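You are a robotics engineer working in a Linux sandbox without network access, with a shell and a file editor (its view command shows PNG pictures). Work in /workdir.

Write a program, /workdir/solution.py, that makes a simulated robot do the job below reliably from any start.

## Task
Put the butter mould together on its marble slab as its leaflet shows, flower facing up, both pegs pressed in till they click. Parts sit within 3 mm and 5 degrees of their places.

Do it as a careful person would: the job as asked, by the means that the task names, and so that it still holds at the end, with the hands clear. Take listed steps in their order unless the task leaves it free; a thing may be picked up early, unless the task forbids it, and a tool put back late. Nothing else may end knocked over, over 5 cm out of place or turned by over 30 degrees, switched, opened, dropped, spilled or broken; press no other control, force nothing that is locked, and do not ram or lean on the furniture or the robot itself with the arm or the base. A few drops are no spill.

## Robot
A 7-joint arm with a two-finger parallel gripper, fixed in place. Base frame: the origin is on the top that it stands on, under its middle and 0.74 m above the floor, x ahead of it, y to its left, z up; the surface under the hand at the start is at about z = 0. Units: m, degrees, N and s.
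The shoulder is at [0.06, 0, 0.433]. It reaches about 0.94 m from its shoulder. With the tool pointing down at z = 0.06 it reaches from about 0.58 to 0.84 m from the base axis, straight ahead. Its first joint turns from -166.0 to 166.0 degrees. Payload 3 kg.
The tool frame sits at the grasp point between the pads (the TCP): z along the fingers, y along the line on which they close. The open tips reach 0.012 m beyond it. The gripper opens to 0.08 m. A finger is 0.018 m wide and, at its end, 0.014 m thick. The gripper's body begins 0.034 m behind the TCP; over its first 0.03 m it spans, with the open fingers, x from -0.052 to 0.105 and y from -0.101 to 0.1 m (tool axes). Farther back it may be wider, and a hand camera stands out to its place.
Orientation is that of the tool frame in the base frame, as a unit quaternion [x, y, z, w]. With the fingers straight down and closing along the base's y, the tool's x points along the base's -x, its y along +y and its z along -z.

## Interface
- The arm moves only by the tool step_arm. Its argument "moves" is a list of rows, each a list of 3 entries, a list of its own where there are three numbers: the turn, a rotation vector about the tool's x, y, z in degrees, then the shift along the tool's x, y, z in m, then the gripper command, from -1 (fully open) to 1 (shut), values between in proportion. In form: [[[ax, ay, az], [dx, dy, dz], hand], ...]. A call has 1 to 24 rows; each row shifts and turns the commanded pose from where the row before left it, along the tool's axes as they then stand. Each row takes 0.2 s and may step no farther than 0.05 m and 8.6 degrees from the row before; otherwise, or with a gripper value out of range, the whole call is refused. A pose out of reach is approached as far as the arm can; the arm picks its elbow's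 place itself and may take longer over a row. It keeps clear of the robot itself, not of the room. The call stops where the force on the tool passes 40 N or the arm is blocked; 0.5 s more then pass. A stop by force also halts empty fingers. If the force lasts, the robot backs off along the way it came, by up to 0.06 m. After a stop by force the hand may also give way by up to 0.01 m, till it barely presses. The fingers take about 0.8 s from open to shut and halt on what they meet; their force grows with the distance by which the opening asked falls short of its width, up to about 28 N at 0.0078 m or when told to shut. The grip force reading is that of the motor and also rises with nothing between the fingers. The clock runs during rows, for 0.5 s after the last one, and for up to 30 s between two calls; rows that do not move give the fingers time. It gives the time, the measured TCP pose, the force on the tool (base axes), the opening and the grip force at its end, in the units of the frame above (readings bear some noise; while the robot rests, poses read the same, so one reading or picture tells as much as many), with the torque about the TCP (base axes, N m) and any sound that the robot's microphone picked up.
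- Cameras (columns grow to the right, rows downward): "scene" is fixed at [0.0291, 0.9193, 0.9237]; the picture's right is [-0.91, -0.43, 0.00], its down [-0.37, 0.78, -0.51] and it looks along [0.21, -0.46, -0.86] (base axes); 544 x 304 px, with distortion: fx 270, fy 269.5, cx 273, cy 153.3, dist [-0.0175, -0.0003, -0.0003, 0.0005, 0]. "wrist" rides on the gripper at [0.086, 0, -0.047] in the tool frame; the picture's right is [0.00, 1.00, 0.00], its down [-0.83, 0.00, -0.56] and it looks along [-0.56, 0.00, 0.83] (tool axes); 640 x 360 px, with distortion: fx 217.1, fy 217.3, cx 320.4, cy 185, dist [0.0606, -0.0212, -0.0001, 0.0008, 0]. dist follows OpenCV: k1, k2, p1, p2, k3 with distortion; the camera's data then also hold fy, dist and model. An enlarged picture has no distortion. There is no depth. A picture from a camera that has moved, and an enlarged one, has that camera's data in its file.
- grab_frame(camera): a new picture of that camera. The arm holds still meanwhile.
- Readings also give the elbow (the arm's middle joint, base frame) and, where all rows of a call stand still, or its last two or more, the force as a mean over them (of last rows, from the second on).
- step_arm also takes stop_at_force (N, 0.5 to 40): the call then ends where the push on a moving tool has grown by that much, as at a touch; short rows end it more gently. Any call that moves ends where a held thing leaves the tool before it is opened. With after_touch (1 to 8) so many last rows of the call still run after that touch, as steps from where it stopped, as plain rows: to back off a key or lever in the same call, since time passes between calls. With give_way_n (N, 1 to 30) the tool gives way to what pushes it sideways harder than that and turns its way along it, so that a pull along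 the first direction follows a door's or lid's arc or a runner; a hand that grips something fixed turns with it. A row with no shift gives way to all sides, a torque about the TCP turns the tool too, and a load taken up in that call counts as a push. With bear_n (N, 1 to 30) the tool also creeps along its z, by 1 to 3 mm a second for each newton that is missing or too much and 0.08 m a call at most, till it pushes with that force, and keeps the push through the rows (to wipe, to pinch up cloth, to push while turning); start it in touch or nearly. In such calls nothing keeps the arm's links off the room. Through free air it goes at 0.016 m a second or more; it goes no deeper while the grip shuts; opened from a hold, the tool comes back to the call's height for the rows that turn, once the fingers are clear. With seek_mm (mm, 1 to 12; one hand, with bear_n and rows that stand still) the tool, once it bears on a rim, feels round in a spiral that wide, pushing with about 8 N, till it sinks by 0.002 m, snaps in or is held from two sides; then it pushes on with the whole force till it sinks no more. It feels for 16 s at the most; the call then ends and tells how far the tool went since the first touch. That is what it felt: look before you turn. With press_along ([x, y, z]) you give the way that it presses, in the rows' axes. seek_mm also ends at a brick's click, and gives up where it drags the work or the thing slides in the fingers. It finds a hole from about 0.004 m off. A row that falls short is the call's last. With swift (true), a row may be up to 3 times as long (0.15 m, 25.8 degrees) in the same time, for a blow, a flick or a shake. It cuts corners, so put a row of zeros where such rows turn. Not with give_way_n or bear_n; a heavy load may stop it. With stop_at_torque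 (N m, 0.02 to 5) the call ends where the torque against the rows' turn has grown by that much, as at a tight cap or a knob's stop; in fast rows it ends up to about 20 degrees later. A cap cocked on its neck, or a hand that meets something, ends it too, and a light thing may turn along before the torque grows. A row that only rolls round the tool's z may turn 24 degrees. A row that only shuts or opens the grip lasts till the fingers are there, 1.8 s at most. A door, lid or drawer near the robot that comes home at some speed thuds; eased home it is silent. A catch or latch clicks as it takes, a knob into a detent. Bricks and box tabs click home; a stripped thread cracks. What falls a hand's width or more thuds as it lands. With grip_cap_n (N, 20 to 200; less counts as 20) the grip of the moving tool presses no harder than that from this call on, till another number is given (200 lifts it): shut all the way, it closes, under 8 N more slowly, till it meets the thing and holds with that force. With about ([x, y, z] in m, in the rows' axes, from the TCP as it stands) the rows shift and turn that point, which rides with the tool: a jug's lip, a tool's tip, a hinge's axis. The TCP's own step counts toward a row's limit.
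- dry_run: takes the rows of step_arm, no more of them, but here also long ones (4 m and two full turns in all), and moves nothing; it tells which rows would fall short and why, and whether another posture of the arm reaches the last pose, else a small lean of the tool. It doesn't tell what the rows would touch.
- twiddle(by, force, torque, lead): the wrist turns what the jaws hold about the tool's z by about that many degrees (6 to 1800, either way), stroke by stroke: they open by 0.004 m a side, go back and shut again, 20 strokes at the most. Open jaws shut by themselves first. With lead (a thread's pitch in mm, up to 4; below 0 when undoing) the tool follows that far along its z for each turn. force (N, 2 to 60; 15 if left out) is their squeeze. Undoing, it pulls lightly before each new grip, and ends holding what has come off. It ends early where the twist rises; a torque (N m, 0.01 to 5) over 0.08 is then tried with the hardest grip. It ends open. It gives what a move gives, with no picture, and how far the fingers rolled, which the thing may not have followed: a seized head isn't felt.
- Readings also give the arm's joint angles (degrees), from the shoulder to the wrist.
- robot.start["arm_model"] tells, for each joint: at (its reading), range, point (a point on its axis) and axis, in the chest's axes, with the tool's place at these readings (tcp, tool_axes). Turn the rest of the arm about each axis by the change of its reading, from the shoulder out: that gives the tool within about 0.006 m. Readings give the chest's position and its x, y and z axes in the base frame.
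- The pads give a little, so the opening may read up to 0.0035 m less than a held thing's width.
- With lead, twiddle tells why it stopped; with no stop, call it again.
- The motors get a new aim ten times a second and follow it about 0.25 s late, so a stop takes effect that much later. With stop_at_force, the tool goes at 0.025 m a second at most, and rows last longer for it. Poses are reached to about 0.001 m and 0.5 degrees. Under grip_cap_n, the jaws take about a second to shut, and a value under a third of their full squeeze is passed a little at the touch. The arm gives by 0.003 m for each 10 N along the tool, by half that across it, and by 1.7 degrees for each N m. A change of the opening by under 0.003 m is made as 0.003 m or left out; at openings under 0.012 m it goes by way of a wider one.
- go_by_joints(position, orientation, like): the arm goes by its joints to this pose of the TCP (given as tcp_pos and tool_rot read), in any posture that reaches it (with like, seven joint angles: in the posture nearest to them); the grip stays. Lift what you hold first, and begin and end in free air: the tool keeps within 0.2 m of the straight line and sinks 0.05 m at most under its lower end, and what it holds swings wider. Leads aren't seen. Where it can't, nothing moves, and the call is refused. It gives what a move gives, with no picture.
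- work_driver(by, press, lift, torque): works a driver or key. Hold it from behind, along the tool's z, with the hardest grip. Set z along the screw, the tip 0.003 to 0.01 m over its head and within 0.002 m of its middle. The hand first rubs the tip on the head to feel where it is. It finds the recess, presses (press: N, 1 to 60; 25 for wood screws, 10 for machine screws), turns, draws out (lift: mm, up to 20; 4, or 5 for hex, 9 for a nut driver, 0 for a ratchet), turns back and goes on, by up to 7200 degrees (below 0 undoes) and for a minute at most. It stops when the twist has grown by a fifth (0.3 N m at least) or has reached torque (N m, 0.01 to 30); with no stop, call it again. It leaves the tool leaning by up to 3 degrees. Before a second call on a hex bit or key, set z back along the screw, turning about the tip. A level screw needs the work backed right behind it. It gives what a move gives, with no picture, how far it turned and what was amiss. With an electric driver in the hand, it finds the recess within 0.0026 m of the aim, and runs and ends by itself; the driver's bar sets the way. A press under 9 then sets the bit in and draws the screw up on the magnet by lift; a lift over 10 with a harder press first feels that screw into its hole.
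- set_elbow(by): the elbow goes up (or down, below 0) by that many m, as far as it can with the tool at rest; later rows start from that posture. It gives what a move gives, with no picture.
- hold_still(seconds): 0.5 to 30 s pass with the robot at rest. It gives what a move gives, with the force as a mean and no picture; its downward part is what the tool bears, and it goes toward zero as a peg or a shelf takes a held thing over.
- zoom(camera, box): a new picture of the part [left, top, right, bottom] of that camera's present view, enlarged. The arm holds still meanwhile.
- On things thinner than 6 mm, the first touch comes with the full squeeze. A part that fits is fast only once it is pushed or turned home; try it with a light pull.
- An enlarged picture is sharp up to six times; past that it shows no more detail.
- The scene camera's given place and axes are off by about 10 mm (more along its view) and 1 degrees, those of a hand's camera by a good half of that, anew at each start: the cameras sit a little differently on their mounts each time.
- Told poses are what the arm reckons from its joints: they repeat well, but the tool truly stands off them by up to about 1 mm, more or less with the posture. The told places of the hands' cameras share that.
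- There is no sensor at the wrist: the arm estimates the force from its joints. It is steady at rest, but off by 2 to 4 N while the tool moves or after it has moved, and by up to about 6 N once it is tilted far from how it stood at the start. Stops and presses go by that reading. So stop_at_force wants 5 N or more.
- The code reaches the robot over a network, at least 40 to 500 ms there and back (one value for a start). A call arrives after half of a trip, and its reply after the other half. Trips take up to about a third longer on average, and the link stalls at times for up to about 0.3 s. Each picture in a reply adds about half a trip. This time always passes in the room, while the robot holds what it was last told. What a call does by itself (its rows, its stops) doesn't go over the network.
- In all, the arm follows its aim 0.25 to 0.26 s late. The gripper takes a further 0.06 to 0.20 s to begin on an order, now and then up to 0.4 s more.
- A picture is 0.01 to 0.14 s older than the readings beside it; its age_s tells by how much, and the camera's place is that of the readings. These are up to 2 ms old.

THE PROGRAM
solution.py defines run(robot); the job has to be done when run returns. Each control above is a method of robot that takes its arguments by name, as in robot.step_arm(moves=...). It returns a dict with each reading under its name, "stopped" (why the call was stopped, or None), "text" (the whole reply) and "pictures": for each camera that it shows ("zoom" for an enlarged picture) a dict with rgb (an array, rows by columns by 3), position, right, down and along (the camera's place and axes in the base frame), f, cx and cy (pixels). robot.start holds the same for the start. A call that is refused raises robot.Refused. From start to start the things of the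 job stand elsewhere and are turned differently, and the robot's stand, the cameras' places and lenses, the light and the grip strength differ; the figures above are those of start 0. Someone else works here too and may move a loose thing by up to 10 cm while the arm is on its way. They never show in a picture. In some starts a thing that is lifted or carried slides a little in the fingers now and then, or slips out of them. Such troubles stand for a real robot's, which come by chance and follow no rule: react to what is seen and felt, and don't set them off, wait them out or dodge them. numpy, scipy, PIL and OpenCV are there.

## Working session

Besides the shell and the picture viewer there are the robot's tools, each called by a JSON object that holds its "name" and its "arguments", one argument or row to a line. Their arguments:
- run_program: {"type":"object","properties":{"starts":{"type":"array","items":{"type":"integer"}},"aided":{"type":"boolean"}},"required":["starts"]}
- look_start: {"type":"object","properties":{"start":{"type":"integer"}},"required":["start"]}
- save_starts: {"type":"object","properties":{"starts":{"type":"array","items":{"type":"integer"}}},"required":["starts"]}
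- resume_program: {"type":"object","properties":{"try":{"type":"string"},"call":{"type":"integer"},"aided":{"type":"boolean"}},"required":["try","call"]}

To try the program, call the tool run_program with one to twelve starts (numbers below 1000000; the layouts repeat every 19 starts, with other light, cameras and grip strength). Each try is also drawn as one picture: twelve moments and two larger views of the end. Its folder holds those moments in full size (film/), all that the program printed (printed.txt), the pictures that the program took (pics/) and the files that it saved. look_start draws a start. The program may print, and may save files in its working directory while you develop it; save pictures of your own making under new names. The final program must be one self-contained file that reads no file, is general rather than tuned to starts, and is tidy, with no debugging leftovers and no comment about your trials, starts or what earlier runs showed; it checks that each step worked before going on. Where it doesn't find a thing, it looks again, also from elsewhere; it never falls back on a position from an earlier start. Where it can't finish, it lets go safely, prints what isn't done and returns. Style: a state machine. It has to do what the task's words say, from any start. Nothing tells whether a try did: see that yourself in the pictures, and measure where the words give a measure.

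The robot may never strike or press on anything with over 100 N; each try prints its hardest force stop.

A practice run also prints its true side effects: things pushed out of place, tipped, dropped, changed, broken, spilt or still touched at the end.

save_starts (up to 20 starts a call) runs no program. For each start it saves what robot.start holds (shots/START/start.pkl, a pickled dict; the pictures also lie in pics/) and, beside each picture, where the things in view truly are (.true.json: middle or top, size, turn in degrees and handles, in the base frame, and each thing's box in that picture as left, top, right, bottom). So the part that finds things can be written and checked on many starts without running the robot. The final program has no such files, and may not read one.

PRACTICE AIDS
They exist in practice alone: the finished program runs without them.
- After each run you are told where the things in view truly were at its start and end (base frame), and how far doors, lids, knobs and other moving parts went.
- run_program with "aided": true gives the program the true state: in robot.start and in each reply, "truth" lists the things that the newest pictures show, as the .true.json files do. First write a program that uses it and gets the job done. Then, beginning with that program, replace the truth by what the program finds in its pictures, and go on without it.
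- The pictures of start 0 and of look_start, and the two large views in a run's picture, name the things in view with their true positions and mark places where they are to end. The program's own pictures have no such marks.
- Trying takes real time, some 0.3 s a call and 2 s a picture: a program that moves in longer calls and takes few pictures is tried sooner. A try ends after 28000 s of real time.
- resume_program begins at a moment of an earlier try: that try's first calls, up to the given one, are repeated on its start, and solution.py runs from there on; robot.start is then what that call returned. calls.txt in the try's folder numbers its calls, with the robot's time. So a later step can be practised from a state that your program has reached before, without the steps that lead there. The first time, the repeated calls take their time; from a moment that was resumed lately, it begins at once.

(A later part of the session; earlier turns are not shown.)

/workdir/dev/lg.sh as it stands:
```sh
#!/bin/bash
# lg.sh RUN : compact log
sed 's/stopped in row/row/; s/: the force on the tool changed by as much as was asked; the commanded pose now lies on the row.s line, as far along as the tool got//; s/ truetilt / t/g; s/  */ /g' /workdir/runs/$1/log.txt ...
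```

```bash
cd /workdir/dev; cat off.py cases.py x2.py x8.py tail.py w23.py sub.py sm.sh
```

```text
import sys,pickle,glob,json,time,os
src=''.join(open(f).read() for f in sorted(glob.glob('/workdir/src/*.py')))
open('/tmp/full.py','w').write(src); sys.path.insert(0,'/tmp')
from full import *
from PIL import Image,ImageDraw
np.set_printoptions(precision=2,suppress=True,linewidth=200)
NAMES={'grooved marble slab':SLAB,'long mould board':LONG_BOARD,'short mould board':SHORT_BOARD,'walnut yoke':YOKE,'carved flower print':PRINT,'butter plunger':PLUNGER,'boxwood peg':PEG,'butter mould leaflet':LEAFLET,'mould parts board':TRAY,'mould board rack':TRAY}
def truth_things(L):
    out=[]
    for t in L:
        if t['name'] in NAMES:
            s=NAMES[t['name']]; yaw=t.get('yaw',0)+(90 if s is YOKE else 180 if s is LONG_BOARD else 0)
            out.append(Thing(s,shift(t['centre'][0]*1e3,t['centre'][1]*1e3,t['foot_top_z'][0]*1e3)@spin(yaw*Z)))
    return out
def truth(n): return truth_things(json.load(open(f'/workdir/shots/{n%19}/pics/000_scene.true.json'))['things'])
def survey(d):
    log,T=pickle.load(open(d+'/survey.pkl','rb'))
    e=Eye()
    return [(tag,View(p,fingers(w),e)) for tag,p,w,q in log]
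def draw(v,things,others=(),s=1,col='red'):
    im=Image.fromarray((255*(v.image/255.)**.7).astype('u1'));im=im.resize((im.size[0]*s,im.size[1]*s),Image.BICUBIC);D=ImageDraw.Draw(im)
    if things:
        P,n,_=v.outline(things,others,3)
        for x,y in (v.project(P)+.5)*s-.5: D.point((round(x),round(y)),fill=col)
    return im
def sheet(ims,out,cols=3,scale=1):
    w=max(i.size[0] for i in ims);h=max(i.size[1] for i in ims);M=Image.new('RGB',(w*cols,h*((len(ims)+cols-1)//cols)))
    for i,im in enumerate(ims): M.paste(im,((i%cols)*w,(i//cols)*h))
    if scale!=1: M=M.resize((int(M.size[0]*scale),int(M.size[1]*scale)),Image.LANCZOS)
    M.save(out)
def classes(v):
    c={k:v.colour(k)[0] for k in ('wood','white','green','blue')}; a=np.stack([np.maximum(c['wood'],c['white']),np.maximum(c['green']*.6,c['white']),np.maximum(c['blue'],c['white'])],2)*(.4+.6*v.unblocked[...,None])
    return Image.fromarray((255*a).astype('u1'))
def desc(p): return '%.1f %.1f %.1f yaw %.1f tilt %.1f'%(*p[:3,3],heading(p[:3,0]),slant(p[:3,2]))

E6=Eye();E6.mount=twisted(np.array([3.5,0,11.5,-.06,.5,.08]))
def old(name,e=E6):
    p=pickle.load(open('/workdir/runs/'+name+'.pkl','rb'));p['rgb']=np.array(Image.open('/workdir/runs/'+name+'.png').convert('RGB'))
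    return View(p,fingers(p.get('w',80)),e)
def crop(v,things,others,P,s,size=(440,440)):
    u=v.project(np.array(P,float));x0,y0=int(u[0]-size[0]/s/2),int(u[1]-size[1]/s/2)
    return draw(v,things,others,s).crop((x0*s,y0*s,x0*s+size[0],y0*s+size[1]))
def wire(im,v,boxes,s=1,col='yellow'):
    D=ImageDraw.Draw(im);C=grid((-1,1),(-1,1),(-1,1))
    for p,h in zip(boxes.poses,boxes.halves):
        for a,b in itertools.combinations(C,2):
            if (a!=b).sum()==1:
                u=v.project(carry(p,np.linspace(a*h,b*h,30)))
                for c,d in zip(u,u[1:]):
                    if min(*c,*d)>-3000: D.line([*((c+.5)*s),*((d+.5)*s)],fill=col)
    return im


SHAPES={s.name:s for s in NAMES.values()};SHAPES.update({'rails':RAILS,'peg holder':HOLDER})
def thing(p): return None if p is None else Thing(SHAPES[p[0]],p[1].copy())
class Run:
    def __init__(self,name):
        self.dir='/workdir/runs/'+name if '/' not in name else name
        self.log=pickle.load(open(self.dir+'/log.pkl','rb'));self.pics={e['n']:e for e in self.log if 'pic' in e};self.eye=Eye();self.cache={}
        F=sorted((f for f in glob.glob(self.dir.replace('/runs/','/data/')+'/*.png') if not os.path.basename(f).startswith('000')),key=lambda f:int(os.path.basename(f).split('_')[0]));F=F[len(F)-len(self.pics):];self.files=dict(zip(self.pics,F))
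        self.start=int(name.split('start')[1])
    def view(self,n):
        if n not in self.cache:
            p=self.pics[n]['pic'];d=dict(p['data']);d['rgb']=np.array(Image.open(self.files[n]).convert('RGB'))
            self.cache[n]=View(d,fingers(p['opening']),self.eye)
        return self.cache[n]
    def numbers(self,state=None,lo=0,hi=1e9): return [n for n,e in self.pics.items() if lo<=n<=hi and state in (None,e['pic']['state'])]
    def views(self,*a,**k): return [self.view(n) for n in self.numbers(*a,**k)]
    def scene(self,n,table=True):
        p=self.pics[n]['pic'];self.eye.mount,self.eye.cast=p['mount'].copy(),p['cast'].copy()
        s=Scene();s.slab=thing(p['slab']);s.loose=[thing(t) for t in p['loose']];s.fixtures=[thing(t) for t in p['fixtures']];s.filled=[s.places[i] for i in p['filled']]
        if table: s.map_table(self.views('survey')[:7])
        return s
    def truth(self,n):
        T=self.pics[n]['reply'].get('truth') or [];return truth_things(T if isinstance(T,list) else T['things'])
def err(t,T):
    c=[misfit(t.shape,t.pose,u.pose) for u in T if u.shape is t.shape]
    return '%.1f/%.1f'%min(c) if c else '?'
import io,zlib
CLASSES={c.__name__:c for c in (Thing,Scene,Eye,Boxes,Transfer,Goal)}
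def thaw(data):
    class U(pickle.Unpickler):
        def persistent_load(self,n): return SHAPES.get(n) or CLASSES[n]
    return U(io.BytesIO(zlib.decompress(data))).load()
def state(run,n):
    S=pickle.load(open(f'/workdir/runs/{run}/states.pkl','rb'));n=max(k for k in S if k<=n);a,b=thaw(S[n][1])
    j=Job.__new__(Job);vars(j).update(a);j.arm=Arm.__new__(Arm);vars(j.arm).update(b);return j
def calls(run): return {e['n']:e for e in pickle.load(open(f'/workdir/runs/{run}/log.pkl','rb'))}
def P(r,off=0):
    p=shift(*(np.multiply(r['tcp_pos'],1e3)+off));p[:3,:3]=Rotation.from_quat(r['tool_rot']).as_matrix();return p
from off import *
import re
def searches(batches,only_after_trouble=True):
    out=[]
    for d in sorted(sum((glob.glob('/workdir/runs/%s_*'%b) for b in batches),[])):
        name=d.split('/')[-1]
        if not os.path.exists(d+'/states.pkl') or not os.path.isdir(d.replace('/runs/','/data/')): continue
        trouble=False;L=[]
        for l in open(d+'/log.txt'):
            m=re.match(r'([A-Z_]+) #(\d+)',l)
            if m: L.append([m.group(1),int(m.group(2)),trouble])
            if '!!' in l: trouble=True
        for a,b in zip(L,L[1:]):
            if a[0]=='SEARCH' and b[1]>a[1] and a[2]==only_after_trouble: out.append((name,a[1],b[1]))
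    return out
RUNS={}
def load(name,lo,hi):
    if name not in RUNS: RUNS.clear();RUNS[name]=Run(name)
    R=RUNS[name];j=state(name,lo);R.eye.mount,R.eye.cast=j.eye.mount,j.eye.cast
    ns=[n for n in R.numbers('search',lo+1,hi) if R.pics[n]['call']=='zoom']
    if not ns: return None
    V=[R.view(n) for n in ns]
    for t in j.scene.loose+j.scene.fixtures+j.scene.places+[j.scene.slab]: vars(t).setdefault('slack',False)
    spot=(V[0].tool@CAMERA_IN_TOOL@shift(z=360))[:3,3]
    T={}
    C=[e for e in R.log if lo-3<=e['n']<=hi]
    for e in C[::-1]:
        t=e['reply'].get('truth') or [];t=t if isinstance(t,list) else t['things']
        if t: T=t;break
    return j,V,spot,[t for t in T if NAMES.get(t['name']) is not None and NAMES[t['name']].pinches]
def middle(t): return carry(t.pose,(t.shape.corners.max(0)+t.shape.corners.min(0))/2)
def error(thing,T):
    c=[t for t in T if NAMES[t['name']] is thing.shape]
    if not c: return 999,0
    t=min(c,key=lambda t:np.linalg.norm(np.array(t['centre'])*1e3-middle(thing)))
    a=slant(thing.pose[:3,2]);tt=t.get('tilt') or 0
    return np.linalg.norm(np.array(t['centre'])*1e3-middle(thing)),min(abs(a-tt),abs(180-a-tt) if thing.shape is SHORT_BOARD else 999)
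if __name__=='__main__':
    for c in searches(['024','025','026','028']):
        r=load(*c)
        if r:
            j,V,spot,T=r
            near=[t for t in T if np.linalg.norm((np.array(t['centre'])*1e3-spot)[:2])<170 and (t.get('tilt') or 0)>5]
            print(c,len(V),spot.round(),[(t['name'].split()[-2:],t['tilt'],round(t['centre'][2]*1e3)) for t in near])
from cases import *
for a in sys.argv[1:]:
    n,k=a.split(':');j=state(n.replace('_','_start'),int(k));s=j.scene
    for part in j.candidates():
        ob=s.obstacles(part);E=drag_ends(part,ob)
        print(a,part.shape.name,desc(part.pose),'tops',np.array(tops_of(part)).round().tolist(),'ends',[(e.pose-part.pose)[:2,3].round().tolist() for e in E])
        t0=time.time();t=plan_nudge(part,ob,j.random);print(' nudge',t and ((t.goal.pose-part.pose)[:2,3],desc(part.pose@t.hold)),time.time()-t0)
    t0=time.time()
    try: r=j.make_room();t=j.transfer;print(' room',r.__name__,t.part.shape.name,t.width,(t.goal.pose-t.part.pose)[:2,3],desc(t.part.pose@t.hold),j.setbacks,time.time()-t0)
    except Trouble as e: print(e)
from cases import *
j=state('037_start114',296);s=j.scene;part=j.candidates()[0];ob=s.obstacles(part)
print(j.setbacks,[(t.shape.name,desc(t.pose)) for t in s.loose+s.fixtures if np.linalg.norm(t.centre-part.centre)<200])
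h=holds_of(part.shape);c=hand_costs(part,h,ob,TAKING_SPARE);T=part.pose@h.poses;out=towards(azimuth(part.centre))
for i in np.flatnonzero(np.isfinite(c))[::5]:
    t=T[i];q,cs=postures(t);print(h.widths[i],t[:3,3].round(),'r %.0f'%np.linalg.norm((t[:3,3]-SHOULDER)[:2]),'out %.2f tilt %.0f'%(t[:3,2]@out,slant(-t[:3,2])),len(q),cs[:1],posture(t,ways_off(t,50))[1])


# ======================================================================= development only
import pickle, time, traceback
np.set_printoptions(precision=1, suppress=True, linewidth=200)
NAMES = {'grooved marble slab': SLAB, 'long mould board': LONG_BOARD, 'short mould board': SHORT_BOARD, 'walnut yoke': YOKE,
         'carved flower print': PRINT, 'butter plunger': PLUNGER, 'boxwood peg': PEG, 'butter mould leaflet': LEAFLET,
         'mould parts board': TRAY, 'mould board rack': TRAY}
LOG = []
COST = {}
T0 = time.time()
LIMIT = 6000
STOP = None
TXT = open('log.txt', 'w')
def say(*a):
    print(*a, file=TXT, flush=True)
_print = print
def print(*a, **k):
    _print(*a, **k)
    if 'file' not in k: _print('   !!', *a, file=TXT, flush=True)
def desc(p): return '%.1f %.1f %.1f yaw %.1f tilt %.1f' % (*p[:3, 3], heading(p[:3, 0]), slant(p[:3, 2]))
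def plain(t): return None if t is None else (t.shape.name, t.pose.copy())
import io, base64
SAVED = {}
RESUME = None
SHAPES = {s.name: s for s in (*NAMES.values(), RAILS, HOLDER)}
CLASSES = {c.__name__: c for c in (Thing, Scene, Eye, Boxes, Transfer, Goal)}
def freeze(job):
    class P(pickle.Pickler):
        def persistent_id(self, o): return o.name if isinstance(o, Shape) else o.__name__ if isinstance(o, type) and o.__name__ in CLASSES else None
    f = io.BytesIO()
    P(f).dump(({k: v for k, v in vars(job).items() if k not in ('robot', 'arm', 'views', 'wide')}, {k: v for k, v in vars(job.arm).items() if k != 'robot'}))
    return zlib.compress(f.getvalue())
def thaw(data):
    class U(pickle.Unpickler):
        def persistent_load(self, n): return SHAPES.get(n) or CLASSES[n]
    return U(io.BytesIO(zlib.decompress(data))).load()
import zlib
class Spy:
    def __init__(self, robot):
        self.r, self.start, self.Refused, self.n, self.t, self.truth, self.job = robot, robot.start, robot.Refused, 0, 0, None, None
    def __getattr__(self, name):
        def call(**k):
            self.n += 1
            if time.time() - T0 > LIMIT: raise SystemError('out of real time')
            t0 = time.time()
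            try:
                r = getattr(self.r, name)(**k)
                c = COST.setdefault(name, [0, 0, 0]); c[0] += 1; c[1] += time.time() - t0; c[2] += r.get('t', self.t) - self.t
            except self.Refused as e:
                say('   #%d %s REFUSED %s' % (self.n, name, e), self.job.arm.joints.round(), np.round(k.get('like', []))); raise
            self.t = r.get('t', self.t)
            if r.get('truth'): self.truth = r['truth']
            e = dict(n=self.n, call=name, args=k, reply={a: b for a, b in r.items() if a not in ('pictures', 'text', 'arm_model')})
            for cam, p in (r.get('pictures') or {}).items():
                j, sc = self.job, self.job.scene
                e['pic'] = dict(cam=cam, data={a: b for a, b in p.items() if a != 'rgb'}, opening=j.arm.opening, mount=j.eye.mount.copy(), cast=j.eye.cast.copy(),
                                state=self.state, slab=plain(sc.slab), loose=[plain(t) for t in sc.loose], fixtures=[plain(t) for t in sc.fixtures],
                                filled=[sc.places.index(t) for t in sc.filled], held=[plain(t) for t in j.held], tool=j.arm.pose.copy(),
                                aim=j.arm.aim.copy(), part=plain(j.transfer.part) if j.transfer else None, goal=j.transfer.goal.pose.copy() if j.transfer else None)
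            LOG.append(e)
            if name == 'dry_run':
                if 'fall short' in r['text']: say('   #%d dry_run %s' % (self.n, r['text'][:300]))
            elif r.get('stopped') or r.get('heard') or 'out of reach' in r['text']:
                say('   #%d %s stopped=%s heard=%s f=%s tcp=%s w=%.1f q=%s' % (self.n, name, r.get('stopped'), r.get('heard'), r.get('force'), np.array(r['tcp_pos']) * 1e3, r['gripper_width'] * 1e3, np.round(r['joint angles'])))
            if name == 'go_by_joints' and np.abs(np.array(r['joint angles']) - k['like']).max() > 6 and abs(k['like'][1]) > 8:
                say('   #%d posture off' % self.n, np.array(k['like']), np.array(r['joint angles']))
            return r
        return call
def versus(thing):
    T = SPY.truth or []
    T = T if isinstance(T, list) else T['things']
    c = [t for t in T if NAMES.get(t['name']) is thing.shape]
    if not c: return ''
    mid = carry(thing.pose, (thing.shape.corners.max(0) + thing.shape.corners.min(0)) / 2)
    t = min(c, key=lambda t: np.linalg.norm(np.array(t['centre']) * 1e3 - mid))
    yaw = t.get('yaw', 0) + (90 if thing.shape is YOKE else 180 if thing.shape is LONG_BOARD else 0)
    per = 360 if thing.shape is LONG_BOARD else 180
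    return '[err %s %.0f truetilt %s]' % (mid - np.array(t['centre']) * 1e3, 0 if thing.shape.round else (heading(thing.pose[:3, 0]) - yaw + per / 2) % per - per / 2, t.get('tilt'))
def traced(cls, name, after=None):
    f = getattr(cls, name)
    def g(self, *a, **k):
        t0 = time.process_time()
        if cls is Job and name in STATES:
            SPY.state = name; say('%s #%d t=%.0f real=%.0f' % (name.upper(), SPY.n, SPY.t, time.time() - T0))
            if STOP and STOP(self, name): raise SystemError('stop')
            SAVED[SPY.n] = (name, freeze(self))
        r = f(self, *a, **k)
        if after: after(self, r, *a)
        if time.process_time() - t0 > 4: say('   (%s took %.0f s cpu)' % (name, time.process_time() - t0))
        return r
    g.__name__ = name
    setattr(cls, name, g)
def listing(things):
    for t in things: say('     ', t.shape.name, desc(t.pose), versus(t))
def plan_text(j, r):
    t = j.transfer
    if t and r and r.__name__ in ('approach', 'bring'):
        q = [posture(p @ t.hold, ways_off(p @ t.hold, 50))[0] for p in (t.part.pose, t.goal.pose)]
        say('   plan', t.part.shape.name, 'cost %.1f' % t.cost, 'hold', t.hold[:3, 3], 'tilt %.0f' % slant(-(t.part.pose @ t.hold)[:3, 2]), 'w', t.width, 'drop', t.goal.drop, 'seat' if t.goal.place else 'rest ' + desc(t.goal.pose), 'q', *[None if a is None else a[0].round() for a in q])
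FITS = []
_locate, _examine = locate, examine
def locate(*a, **k):
    FITS[:] = FITS[-3:] + [_locate(*a, **k)]
    return FITS[-1]
SEENS = []
def examine(thing, views, others, doubt, fitter=locate):
    SEENS[:] = SEENS[-6:] + [_examine(thing, views, others, doubt, fitter)]
    return SEENS[-1]
def checked(j, r, place, views):
    k = 3 if place.shape in (LONG_BOARD, SHORT_BOARD) or place in j.scene.unpressed else 1
    found, fit = max(SEENS[-k:], key=lambda pair: pair[1].evidence); part = j.scene.in_place(place)
    say('   check', part.shape.name, (inverse(part.pose) @ found.pose)[:3, 3].round(1), round(misfit(part.shape, found.pose, part.pose)[1], 1), round(fit.support, 2), round(fit.evidence), round(SEENS[-k - 1][1].evidence), 'ASTRAY' if r else '')
def measured(j, r):
    t = j.transfer
    j.supports = FITS[-2].support, FITS[-1].support, r
    d = inverse(t.goal.pose) @ j.held[0].pose
    say('   #%d sup %s off %s %s hold %s %s slab %s' % (SPY.n, '%.2f %.2f d%.2f' % j.supports, d[:3, 3], turn_of(d), t.hold[:3, 3], '%.1f' % slant(-t.hold[:3, 2]), desc(j.scene.slab.pose)), versus(j.held[0]), versus(j.scene.slab))
STATES = [n for n in 'survey calibrate search choose approach grip bring align insert put_down release press verify inspect wind_up make_room drag'.split() if hasattr(Job, n)]
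AFTER = dict(survey=lambda j, r: listing([j.scene.slab]),
             calibrate=lambda j, r: (listing(j.scene.things()), say('   mount', j.eye.mount[:3, 3], turn_of(j.eye.mount).round(2).tolist(), 'cast', j.eye.cast.round(2).tolist(), 'unknown', len(j.scene.unknown.poses), 'leads', *j.leads)),
             search=lambda j, r: listing(j.scene.loose), choose=plan_text, make_room=plan_text,
             approach=lambda j, r: listing([j.transfer.part]),
             grip=lambda j, r: say('   width %.1f' % j.arm.opening, 'q', j.arm.joints.round()),
             insert=lambda j, r: say('   ends', (inverse(j.transfer.goal.pose) @ j.held[0].pose)[:3, 3], 'q', j.arm.joints.round()))
DROPS = 1
def dropping(f):
    def bring(j):
        if 'rnd' not in vars(SPY):
            SPY.rnd = np.random.default_rng(int(abs(SPY.start['pictures']['wrist']['rgb'].astype(int).sum())))
            SPY.doomed = set(SPY.rnd.permutation(10)[:DROPS].tolist())
        k = len(j.scene.filled)
        if k in SPY.doomed:
            SPY.doomed.remove(k)
            arm, ob = j.arm, j.scene.obstacles()
            up = shift(z=SPY.rnd.uniform(30, 90)) @ arm.aim
            if arm.reaches(up):
                arm.move(up)
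                side = shift(*SPY.rnd.uniform(0, 70) * towards(SPY.rnd.uniform(0, 360))) @ up @ spin(SPY.rnd.normal(0, 4, 3))
                if j.hand.clearance(np.array([between(up, side, s) for s in (.3, .6, 1)]), ob).min() > 8 and arm.reaches(side): arm.move(side)
                print('FORCED DROP', j.transfer.part.shape.name, desc(j.held[0].pose))
                arm.loaded = False
                arm.set_jaws(j.transfer.width + 14)
                time.sleep(.5)
                raise Slipped('forced')
        return f(j)
    return bring
if DROPS: Job.bring = dropping(Job.bring)
for n in STATES: traced(Job, n, AFTER.get(n))
traced(Job, 'measure', measured)
traced(Job, 'astray', checked)
def run(robot):
    global SPY
    SPY = Spy(robot)
    SPY.job = Job(SPY)
    t0 = time.time()
    try:
        SPY.job.run()
    except Exception:
        say(traceback.format_exc()[-1500:]); _print(traceback.format_exc()[-200:])
    finally:
        pickle.dump(LOG, open('log.pkl', 'wb')); pickle.dump(SAVED, open('states.pkl', 'wb'))
        say('cost', {k: [round(x) for x in v] for k, v in COST.items()})
        _print('calls', SPY.n, 'sim', SPY.t, 'real %.0f' % (time.time() - t0), 'cpu %.0f' % time.process_time(), 'MB', __import__('resource').getrusage(0).ru_maxrss // 1000, 'setbacks', SPY.job.setbacks)
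from cases import *
name=sys.argv[1].replace('_','_start');R=Run(name);ims=[]
for n in map(int,sys.argv[2:]):
    n=min(k for k in R.pics if k>=n);p=R.pics[n]['pic'];R.eye.mount,R.eye.cast=p['mount'],p['cast']
    im=draw(R.view(n),[]);ImageDraw.Draw(im).text((4,4),'%d %s'%(n,p['state']),fill='red');ims.append(im)
sheet(ims,'/tmp/a.png',3)
import os; os.chdir('/workdir')
def sub(f,a,b,n=1):
    if not os.path.exists(f): f='src/%s.py'%f
    s=open(f).read(); assert s.count(a)>=1,(f,a); open(f,'w').write(s.replace(a,b) if n==0 else s.replace(a,b,n))
#!/bin/bash
# sm.sh RUN FROM TO [width]: log between call numbers, without listings
/workdir/dev/lg.sh $1 400 | awk -v a=$2 -v b=$3 '/^[A-Z_]+ #/{n=substr($2,2)+0} n>=a&&n<=b' | sed 's/ real=[0-9]*//; s/ slab [-0-9. ]*yaw [-0-9.]* tilt [0-9.]*//; s/heard=None //; s/step_arm stopped=//; s/\. / /g; s/\.\]/]/g' | grep -v '^\(RELEASE\|VERIFY\|CHOOSE\|BRING\|GRIP\)' | cut -c1-${4:-170}
```

```bash
cd /workdir; cat src/d_vision_find.py
```

```text
# ---------------------------------------------------------------------------- finding of things

class Hull:
    """A grid of the cells of space that have a given colour in all pictures that show them."""

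    def __init__(self, views, colour, low, high, cell):
        self.low, self.cell = np.array(low, float), cell
        self.points = np.stack(np.meshgrid(*(np.arange(a, b, cell) for a, b in zip(low, high)), indexing='ij'), -1)
        agreeing, self.seeing = np.zeros((2,) + self.points.shape[:3], np.float32)
        for view in views:
            pixels = np.array([view.project(layer) for layer in self.points], np.float32)
            fits, trust = view.colour(colour)
            weight = sampled(trust, pixels) * view.shows(pixels, 0)
            agreeing += weight * sampled(cv2.dilate(fits, np.ones((3, 3))), pixels)
            self.seeing += weight
        self.share = agreeing / (self.seeing + 1e-3)
        self.filled = ramp(self.share, .55, .95) * ramp(self.seeing, .5, 1.5)

    def holds(self, thing):
        """The share of a thing that lies in filled cells."""
        cells = np.round((carry(thing.pose, thing.shape.core) - self.low) / self.cell).astype(int)
        return self.filled[tuple(np.clip(cells, 0, np.array(self.filled.shape) - 1).T)].mean()

    def remove(self, thing, margin=3.):
        near = np.linalg.norm(self.points - thing.centre, axis=-1) < np.linalg.norm(thing.shape.size) + margin
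        near &= self.filled > 0
        self.filled[near] *= thing.shape.depth(carry(inverse(thing.pose), self.points[near])) > margin

    def lumps(self, spot):
        """The filled cells, in groups that hang together, those nearest to a spot first."""
        count, labels = cv2.connectedComponents((self.filled.max(2) > .5).astype(np.uint8))
        lumps = [self.points[(labels == label)[..., None] & (self.filled > .5)] for label in range(1, count)]
        return sorted((cells for cells in lumps if len(cells) > 25), key=lambda cells: np.linalg.norm(cells - spot, axis=1).min())

    def guesses(self, shape, count):
        """The likeliest poses of a shape that stands upright; a part is taken to stand on a tray."""
        margin, foot = int(np.linalg.norm(shape.size) * .8 / self.cell) + 5, 6 * bool(shape.pinches)
        filled = np.pad(self.filled, margin)
        strides = np.array(filled.strides) // filled.itemsize
        layer = int(np.clip((foot + shape.centre[2] - self.low[2]) / self.cell, 0, self.filled.shape[2] - 1))
        cells = np.argwhere(cv2.dilate(self.filled[..., layer], np.ones((3, 3))) > .5)
        index = (np.column_stack([cells, np.zeros(len(cells), int)]) + margin) @ strides
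        heights = shape.rind[:, 2] + foot
        rind = shape.rind[(heights > 0) & (heights < self.points[..., 2].max() + self.cell)][:140]
        scores, poses = [], []
        for yaw in range(0, 360 if shape is LEAFLET else 1 if shape.round else 180, 6):
            pose = spin(yaw * Z) @ shift(*foot * Z - shape.centre * (1, 1, 0))
            steps = (np.round((carry(pose, points) - self.low * Z) / self.cell).astype(int) for points in (shape.core, rind))
            inside, outside = (filled.ravel()[index[:, None] + step @ strides].mean(1) for step in steps)
            score = inside ** 2 - .7 * outside
            for i in np.argsort(-score)[:60]:
                scores.append(score[i])
                poses.append(shift(*self.low[:2] + self.cell * cells[i]) @ pose)
        scores, poses, chosen = np.array(scores), np.array(poses), []
        while len(chosen) < count and scores.max(initial=0) > .1:
            chosen.append(poses[scores.argmax()])
            distance, angle = misfit(shape, poses, chosen[-1])
            scores[(distance < 2 * rough_doubt(shape)[0]) & (angle < 13)] = 0
        return [pose @ spin(turn * Z) for pose in chosen for turn in ((0, 180) if len(shape.symmetries) == 1 else (0,))]


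def tumbled(shape, cells, views, votes, count):
    """The poses, turned anyhow, in which a shape best covers the stray wood round some cells in the pictures."""
    random = np.random.default_rng(0)
    appeal = np.exp(sum(sampled(wood, view.project(cells)) for view, wood in zip(views, votes)) * 2.)
    middles, turned = random.choice(cells, 2000, p=appeal / appeal.sum()), Rotation.random(2000, random)
    for spread in (12, 8, 5, 3, 2, 1):
        poses = twisted(np.hstack([middles - turned.apply(shape.centre), turned.as_rotvec(degrees=True)]))
        points = carry(poses, shape.skin)
        scores = -ramp(points[..., 2], 0, -6).sum(1)
        for view, wood in zip(views, votes):
            facing = turned.apply(unit(view.camera[:3, 3] - middles), inverse=True) @ shape.outwards.T
            pixels = view.project(points)
            scores += (np.maximum(facing, 0) * sampled(wood, pixels) * view.shows(pixels)).sum(1)
        best = []
        while len(best) < (3 * spread + count):
            best.append(scores.argmax())
            distance, angle = misfit(shape, poses, poses[best[-1]])
            scores[(distance < 12) & (angle < 20)] -= 1e3
        parents = np.repeat(best, 40)
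        noise = random.normal(0, spread, (len(parents), 6)) * (np.arange(len(parents)) % 40 > 0)[:, None]
        middles, turned = middles[parents] + noise[:, :3] / 2, Rotation.from_rotvec(noise[:, 3:], degrees=True) * turned[parents]
    return list(poses[best[:count]])


def rough_doubt(shape):
    """The doubt about the pose of a thing that has only been guessed."""
    return np.array([*[5 + shape.size.max() / 25] * 2, *((3, 2.5, 2.5) if shape.pinches else (1, .2, .2)), 5])


def misfit(shape, poses, other):
    """How far poses of a shape are from another, as a distance and an angle, allowing for its symmetry."""
    steps = inverse(other) @ poses
    distance = np.linalg.norm(steps[..., :3, :3] @ shape.centre + steps[..., :3, 3] - shape.centre, axis=-1)
    cosine = (np.einsum('...ij,kji->...k', steps[..., :3, :3], shape.symmetries[:, :3, :3]).max(-1) - 1) / 2
    return distance, np.degrees(np.arccos(np.clip(steps[..., 2, 2] if shape.round else cosine, -1, 1)))


def showing(views, thing, count=4):
    """The pictures that show a part best; for a big thing, all of them."""
    if not thing.shape.pinches:
        return views
    points = carry(thing.pose, thing.shape.core)
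    worth = np.array([view.shows(view.project(points)).mean() ** 2 * view.sharpness(thing.centre) for view in views])
    return [views[i] for i in np.argsort(-worth)[:count] if worth[i] >= .25 * worth.max()]


def examine(thing, views, others, doubt, fitter=locate):
    """A thing at the pose that fits the pictures best, and that fit."""
    fit = fitter([thing], showing(views, thing), others, shift(*thing.centre), doubt)
    return Thing(thing.shape, fit.motion @ thing.pose, fit.support), fit


def groove_evidence(views, others, pose):
    """How well strong edges bear out the grooves of a long board in this pose."""
    evidence = 0
    for view in views:
        points, normals, _ = view.outline([Thing(LONG_BOARD, pose)], others, 2)
        at_groove = np.abs(np.abs(carry(inverse(pose), points)[:, 0]) - 60) < 6.6
        misses, contrasts = view.nearest_edges(view.project(points[at_groove]), normals[at_groove], 2)
        evidence += (ramp(contrasts, .03, .15) * ramp(np.abs(misses), 1.4, .7) - .45).sum()
    return evidence


def settled(thing, views, others):
    """The best fit among the ways in which a thing may fill the same box: as found, level or, given several sides, askew."""
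    shape, middle = thing.shape, shift(z=thing.shape.size[2] / 2)
    flips = [middle @ spin(180 * axis) @ inverse(middle) for axis in (X, Y, Z)]
    poses = [thing.pose] + [thing.pose @ flip for flip in flips if misfit(shape, flip, np.eye(4))[1] > 45]
    ups = np.concatenate([shape.symmetries[:, :3, :3] @ stance[2, :3] for stance in shape.stances])
    for pose in list(poses):
        up = min(ups @ pose[:3, :3].T, key=slant)
        if 1 < slant(up) < 15:
            poses.append(shift(*thing.centre) @ spin(swing(up, Z)) @ shift(*-thing.centre) @ pose)
    fits = [examine(Thing(shape, pose), views, others, rough_doubt(shape), refine) for pose in poses]
    expected_up = (30 if shape is PRINT else 6) * Z if len(views) > 1 else 20 * thing.pose[:3, 2]
    best, fit = max(fits, key=lambda found: found[1].evidence + expected_up @ found[0].pose[:3, 2])
    if len(views) > 1:
        askew, other = examine(best, views, others, np.array([3, 3, 4, 12, 12, 3.]))
        if other.evidence > max(fit.evidence + 12, fit.evidence * 1.1):
            best = askew
    if shape is LONG_BOARD:
        best.pose = max(best.pose, best.pose @ spin(180 * Z), key=partial(groove_evidence, views, others))
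    return best


def right_way_round(board, views, others):
    """A short board is nearly square, so its outline is tried both ways round; in doubt it is taken to be upright."""
    fits = [examine(Thing(PLAIN_BOARD, board.pose @ shift(z=35) @ spin(turn * Y) @ shift(z=-35)), views, others,
                    np.array([3, 3, 3, 2, 2, 2.]))[0] for turn in (0, 90)]
    best = max(fits, key=lambda fit: fit.support + .04 * abs(fit.pose[2, 2]))
    return board if best is fits[0] else examine(Thing(SHORT_BOARD, best.pose), views, others, np.ones(6), refine)[0]


def shaft_goes_on(view, pixel, axes):
    """Whether a peg's shaft has the same hue and sides beyond a pixel as before it; the axes are a mm along and across."""
    before, beyond = (np.log(sampled(view.image, pixel + grid(steps, (-1, 0, 1)) @ axes).mean(0) + 6)
                      for steps in ((-3, -2), (2, 3)))
    tints = [unit(light[::2] - light[1] - view.eye.cast[::2]) for light in (before, beyond)]
    sides = pixel + grid((-4, -3, -2, 2, 3, 4), (-4, 4)) @ axes
    places, contrasts = view.nearest_edges(sides, np.tile(unit(axes[1]), (12, 1)), 1.2 * np.linalg.norm(axes[1]))
    in_line = (np.abs(places.reshape(6, 2) - np.median(places.reshape(6, 2)[:3], 0)) < 2.5) & (contrasts.reshape(6, 2) > .015)
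    return tints[0] @ tints[1] > .94 and beyond[1] > before[1] - .7 and in_line[3:].sum() > 3


def leaned(peg, view):
    """A held peg, leaned between the pads so that its tip lies at the first change of colour that is not just a shadow."""
    scale, (top, tip) = view.sharpness(peg.pose[:3, 3]), view.project(carry(peg.pose, [55 * Z, 0 * Z]))
    along = unit(tip - top)
    axes = scale * np.array([along, along[::-1] * (-1, 1)])
    head = ((view.project(carry(peg.pose, PEG.corners[PEG.corners[:, 2] > 80])) - top) @ along).max()
    steps = np.arange(max(0, head + 2 * scale), max(head, np.linalg.norm(tip - top)) + 25 * scale, .25)
    pixels = top + steps[:, None] * along
    light = np.log(sampled(view.image, pixels[:, None] + grid((-1, 0, 1)) * axes[1]).mean(1) + 12)
    change = light[20:] - light[:-20]
    brighter = change.mean(1)
    strength = np.linalg.norm(change - brighter[:, None], axis=1) + .12 * np.abs(brighter)
    peaks = 11 + np.flatnonzero((strength[:-2] > min(.12, .6 * strength.max())) & (strength[:-2] >= strength[2:]))
    end = next((steps[peak] for peak in peaks if not shaft_goes_on(view, pixels[peak], axes)), None)
    if end is None:
        return peg
    leans = view.tool @ twisted(np.arange(-20, 20, .05)[:, None] * np.eye(6)[4]) @ inverse(view.tool) @ peg.pose
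    ends = ((view.project(carry(leans, PEG.corners[PEG.corners[:, 2] < 2])) - top) @ along).max(1)
    return Thing(PEG, leans[np.abs(ends - end).argmin()])


def overlap(thing, others):
    """The share of a thing that lies within others, apart from the stands."""
    core = carry(thing.pose, thing.shape.core)
    return sum((other.shape.depth(carry(inverse(other.pose), core)) < -1.5).mean()
               for other in others if other.shape not in (RAILS, HOLDER))


def strayness(points, views, votes):
    """For each point, the share of the pictures that show stray wood there."""
    places = [view.project(points) for view in views]
    return sum(np.maximum(sampled(wood, pixels), 0) * view.shows(pixels)
               for view, wood, pixels in zip(views, votes, places)) / len(views)


def stray_share(thing, views, votes):
    return np.mean(strayness(carry(thing.pose, thing.shape.core), views, votes))


def recognise(wanted, hull, views, known, guesses, least, votes=()):
    """Things of the wanted shapes that a hull holds and that edges of their own in the pictures bear out so well.

    Few edges do only for a thing that also accounts for stray wood.
    """
    def merit(thing, fit):
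        return fit.evidence + 40 * stray_share(thing, views, votes)

    wanted, found, views = list(wanted), [], [view.beyond(known) for view in views]
    while wanted:
        missing = len(wanted)
        fits = [examine(Thing(shape, pose), views, known + found, rough_doubt(shape))
                for shape in dict.fromkeys(wanted) for pose in guesses(shape)]
        for thing, _ in sorted(fits, key=lambda pair: merit(*pair), reverse=True):
            share, others = .6 if thing.shape.pinches else .3, known + found
            if thing.shape in wanted and thing.support > least and hull.holds(thing) > share and overlap(thing, others) < .2:
                _, fit = examine(thing, views, others, np.ones(6), refine)
                if fit.support > least and merit(thing, fit) > 30:
                    wanted.remove(thing.shape)
                    found.append(thing)
                    hull.remove(thing)
                    views = [view.beyond([thing]) for view in views]
                    votes = [wood * view.clear_of(thing.boxes) for view, wood in zip(views, votes)]
        if len(wanted) == missing:
            break
    return found
```

```bash
cd /workdir/dev; export OMP_NUM_THREADS=1; ./sm.sh 037_start114 200 330 200 | head -150
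```

```text
MAKE_ROOM #202 t=546
 plan long board cost 0.0 hold [ 0 -17.1 46.2] tilt 0 w 0 drop 0.0 rest 293.7 690.0 18.6 yaw 83.1 tilt 64.9 q [74 75 1 53 -1 52 90] [75 64 -1 75 2 41 88]
APPROACH #202 t=546
 long board 299.4 734.2 17.9 yaw 83.1 tilt 64.9 [err [-0.7 1.4 -0.6] 0 t65]
DRAG #205 t=579
 #207 row 8 f=[-1.2, -0.7, 1.1] tcp=[264.4 737.2 58.6] w=0.0 q=[74 74 1 55 -1 51 90]
SEARCH #209 t=587
 long board 297.6 718.5 20.5 yaw 83.2 tilt 74.6 [err [-0.7 1.9 -0.2] 0 t75]
 short board 166.0 711.4 4.8 yaw -96.4 tilt 69.2 [err [0.5 1.7 1.2] -0 t110]
 short board 245.0 812.8 28.3 yaw 83.5 tilt 108.6 [err [0.1 1.8 0.1] 1 t109]
 yoke 303.6 101.3 4.1 yaw 110.2 tilt 4.3 [err [0.1 1.4 0 ] 0 t5]
 yoke 280.0 182.0 7.6 yaw -0.1 tilt 0.9 [err [ 0 1.8 -0.4] -0 t0]
 peg 370.0 181.7 7.6 yaw 77.1 tilt 0.2 [err [-0 1.5 0.1] 0 t0]
 peg 369.8 131.6 7.5 yaw 142.7 tilt 0.2 [err [-0.1 1.5 0 ] 0 t0]
 plunger 355.1 278.3 8.1 yaw 89.9 tilt 0.1 [err [0.1 1.2 0.1] -0 t0]
 plan long board cost 11.4 hold [ 0 -12 39] tilt 15 w 78 drop 0.0 rest 12.1 349.5 100.0 yaw 147.2 tilt 90.0 q [ 70 75 3 55 15 54 -22] [ 83 63 1 94 29 110 12]
APPROACH #215 t=596
 long board 297.0 718.4 20.1 yaw 83.1 tilt 74.9 [err [-1.3 1.9 -0.8] 0 t75]
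 width 77.5 q [ 71 75 0 55 18 54 -23]
PUT_DOWN #225 t=642
 #226 row 12 f=[0.1, 2.6, 6.4] tcp=[-14.9 379.8 100 ] w=77.5 q=[ 82 63 3 94 28 110 13]
 plan long board cost 4.1 hold [ 0 0 66] tilt 70 w 12 drop 0.0 seat q [ 116 51 2 106 -28 92 -190] [ 63 39 2 138 -17 -17 -182]
APPROACH #228 t=648
 #231 go_by_joints REFUSED it found no way there; nothing moved [ 105 52 6 86 -12 110 -123] [ 119 54 3 93 -26 101 -192]
 long board 12.9 349.8 100.3 yaw -9.1 tilt 90.2 [err [ 0.8 -0.6 0.1] 113 t90]
 width 12.0 q [ 100 53 20 105 -39 98 -182]
 #240 posture off [ 59.6 31.1 5.5 141.8 -18.9 -12.1 -181.1] [ 61.2 31.2 2.3 141.3 -27.4 -12.7 -173.6]
ALIGN #241 t=668
 #243 sup 0.76 0.74 d0.12 off [ 0.5 -0.2 45.4] [-0 -0.1 -0 ] hold [-0.2 0.2 64.9] 20.0 [err [0.6 0.9 0.4] 0 t0] [err [0.3 2.1 0 ] 0 t0]
 #246 sup 0.77 0.78 d0.11 off [-0.8 0.3 25.4] [-0.1 -0 0.1] hold [-0.2 0.2 64.7] 20.1 [err [-0.2 1.2 0.3] 0 t0] [err [ 0.1 2.4 -0.1] 0 t0]
 #249 sup 0.77 0.78 d0.10 off [-0.8 0.1 25.5] [-0.2 0 0.1] hold [-0.2 0.2 64.7] 20.1 [err [-0.1 1.1 0.3] 0 t0] [err [ 0 2.4 -0.1] 0 t0]
 #252 sup 0.77 0.75 d0.10 off [ 0.2 -0.2 12.3] [-0.2 -0.1 0.1] hold [-0.2 0.2 64.8] 20.1 [err [ 0.6 1.1 -0.1] 0 t1] [err [ 0.3 2.5 -0.3] 0 t0]
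INSERT #252 t=679
 #253 row 5 f=[-0.5, -0.9, 0.2] tcp=[228.2 480.9 85.4] w=12.0 q=[ 66 39 -2 138 -26 -18 -174]
 ends [-0.3 -0.6 0.5] q [ 66 39 -2 138 -26 -17 -173]
 check long board [-0.1 -0.1 -0 ] 0.2 0.64 65 64 
 check long board [0.7 0.8 0.5] 0.7 0.8 118 115 
 check flower print [-0.5 0.7 0 ] 0.6 0.65 43 42 
 plan short board cost 3.2 hold [ 0 -9 35] tilt 19 w 63 drop 0.0 rest 40.0 490.0 0.0 yaw -87.7 tilt 0.0 q [ 73 70 4 68 21 47 -114] [111 49 -4 116 -62 53 -20]
APPROACH #257 t=687
 short board 164.5 710.9 4.1 yaw -96.4 tilt 70.4 [err [-0.7 1.3 -0.2] -0 t110]
 width 62.3 q [ 70 71 8 68 17 47 -113]
PUT_DOWN #270 t=709
 #271 row 12 f=[-1.0, 2.0, 2.5] tcp=[ 30.3 489.2 38.2] w=62.3 q=[109 48 -2 116 -63 54 -20]
 plan short board cost 0.6 hold [ 0 0 58] tilt 0 w 10 drop 0.0 seat q [ 92 38 0 133 0 10 -180] [ 70 42 -1 117 1 22 74]
APPROACH #273 t=715
 short board 39.2 490.3 1.1 yaw -87.9 tilt 0.6 [err [0.2 1.6 1.1] 0 t180]
 width 9.9 q [ 90 38 2 132 -8 10 -174]
 #284 go_by_joints stopped=the held thing left the tool; the commanded pose is now the measured one heard=thud f=[-1.0, 0.9, 0.9] tcp=[149.5 576.9 166.7] w=0.0 q=[ 81 30 0 122 -12 26 -35]
 #284 posture off [ 69.9 28.3 -1 120.8 0.8 30.9 74.2] [ 81.4 29.8 0 121.7 -12.2 25.5 -35.3]
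 !! bring: the part slipped out of the fingers
INSPECT #284 t=735
 check long board [ 0.9 0.1 -0 ] 0.2 0.65 189 190 
 check long board [-0.8 -0.3 -0 ] 0.1 0.62 167 170 
 check flower print [ 0.5 -0.7 -0 ] 0.7 0.73 168 165 
SEARCH #290 t=744
 short board 245.0 812.8 28.3 yaw 83.5 tilt 108.6 [err [1.1 0.8 1.1] 1 t110]
 yoke 303.6 101.3 4.1 yaw 110.2 tilt 4.3 [err [0.1 1.4 0 ] 0 t5]
 yoke 280.0 182.0 7.6 yaw -0.1 tilt 0.9 [err [ 0 1.8 -0.4] -0 t0]
 peg 370.0 181.7 7.6 yaw 77.1 tilt 0.2 [err [-0 1.5 0.1] 0 t0]
 peg 369.8 131.6 7.5 yaw 142.7 tilt 0.2 [err [-0.1 1.5 0 ] 0 t0]
 plunger 355.1 278.3 8.1 yaw 89.9 tilt 0.1 [err [0.1 1.2 0.1] -0 t0]
MAKE_ROOM #296 t=757
 !! make_room: there is no way to take the short board
SEARCH #296 t=757
 short board 243.3 813.0 28.8 yaw 83.3 tilt 110.0 [err [-0.3 1.1 0.8] 0 t110]
 yoke 303.6 101.3 4.1 yaw 110.2 tilt 4.3 [err [0.1 1.4 0 ] 0 t5]
 yoke 280.0 182.0 7.6 yaw -0.1 tilt 0.9 [err [ 0 1.8 -0.4] -0 t0]
 peg 370.0 181.7 7.6 yaw 77.1 tilt 0.2 [err [-0 1.5 0.1] 0 t0]
 peg 369.8 131.6 7.5 yaw 142.7 tilt 0.2 [err [-0.1 1.5 0 ] 0 t0]
 plunger 355.1 278.3 8.1 yaw 89.9 tilt 0.1 [err [0.1 1.2 0.1] -0 t0]
MAKE_ROOM #303 t=798
 !! make_room: there is no way to take the short board
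WIND_UP #303 t=798
 !! not done: a short board is not in its place
 !! not done: a short board is not in its place
 !! not done: a yoke is not in its place
 !! not done: a yoke is not in its place
 !! not done: a peg is not in its place
 !! not done: a peg is not in its place
 !! not done: a plunger is not in its place
cost {'go_by_joints': [103, 840, 384], 'grab_frame': [25, 71, 0], 'zoom': [72, 166, 0], 'step_arm': [88, 951, 413], 'dry_run': [14, 13, 0]}
```

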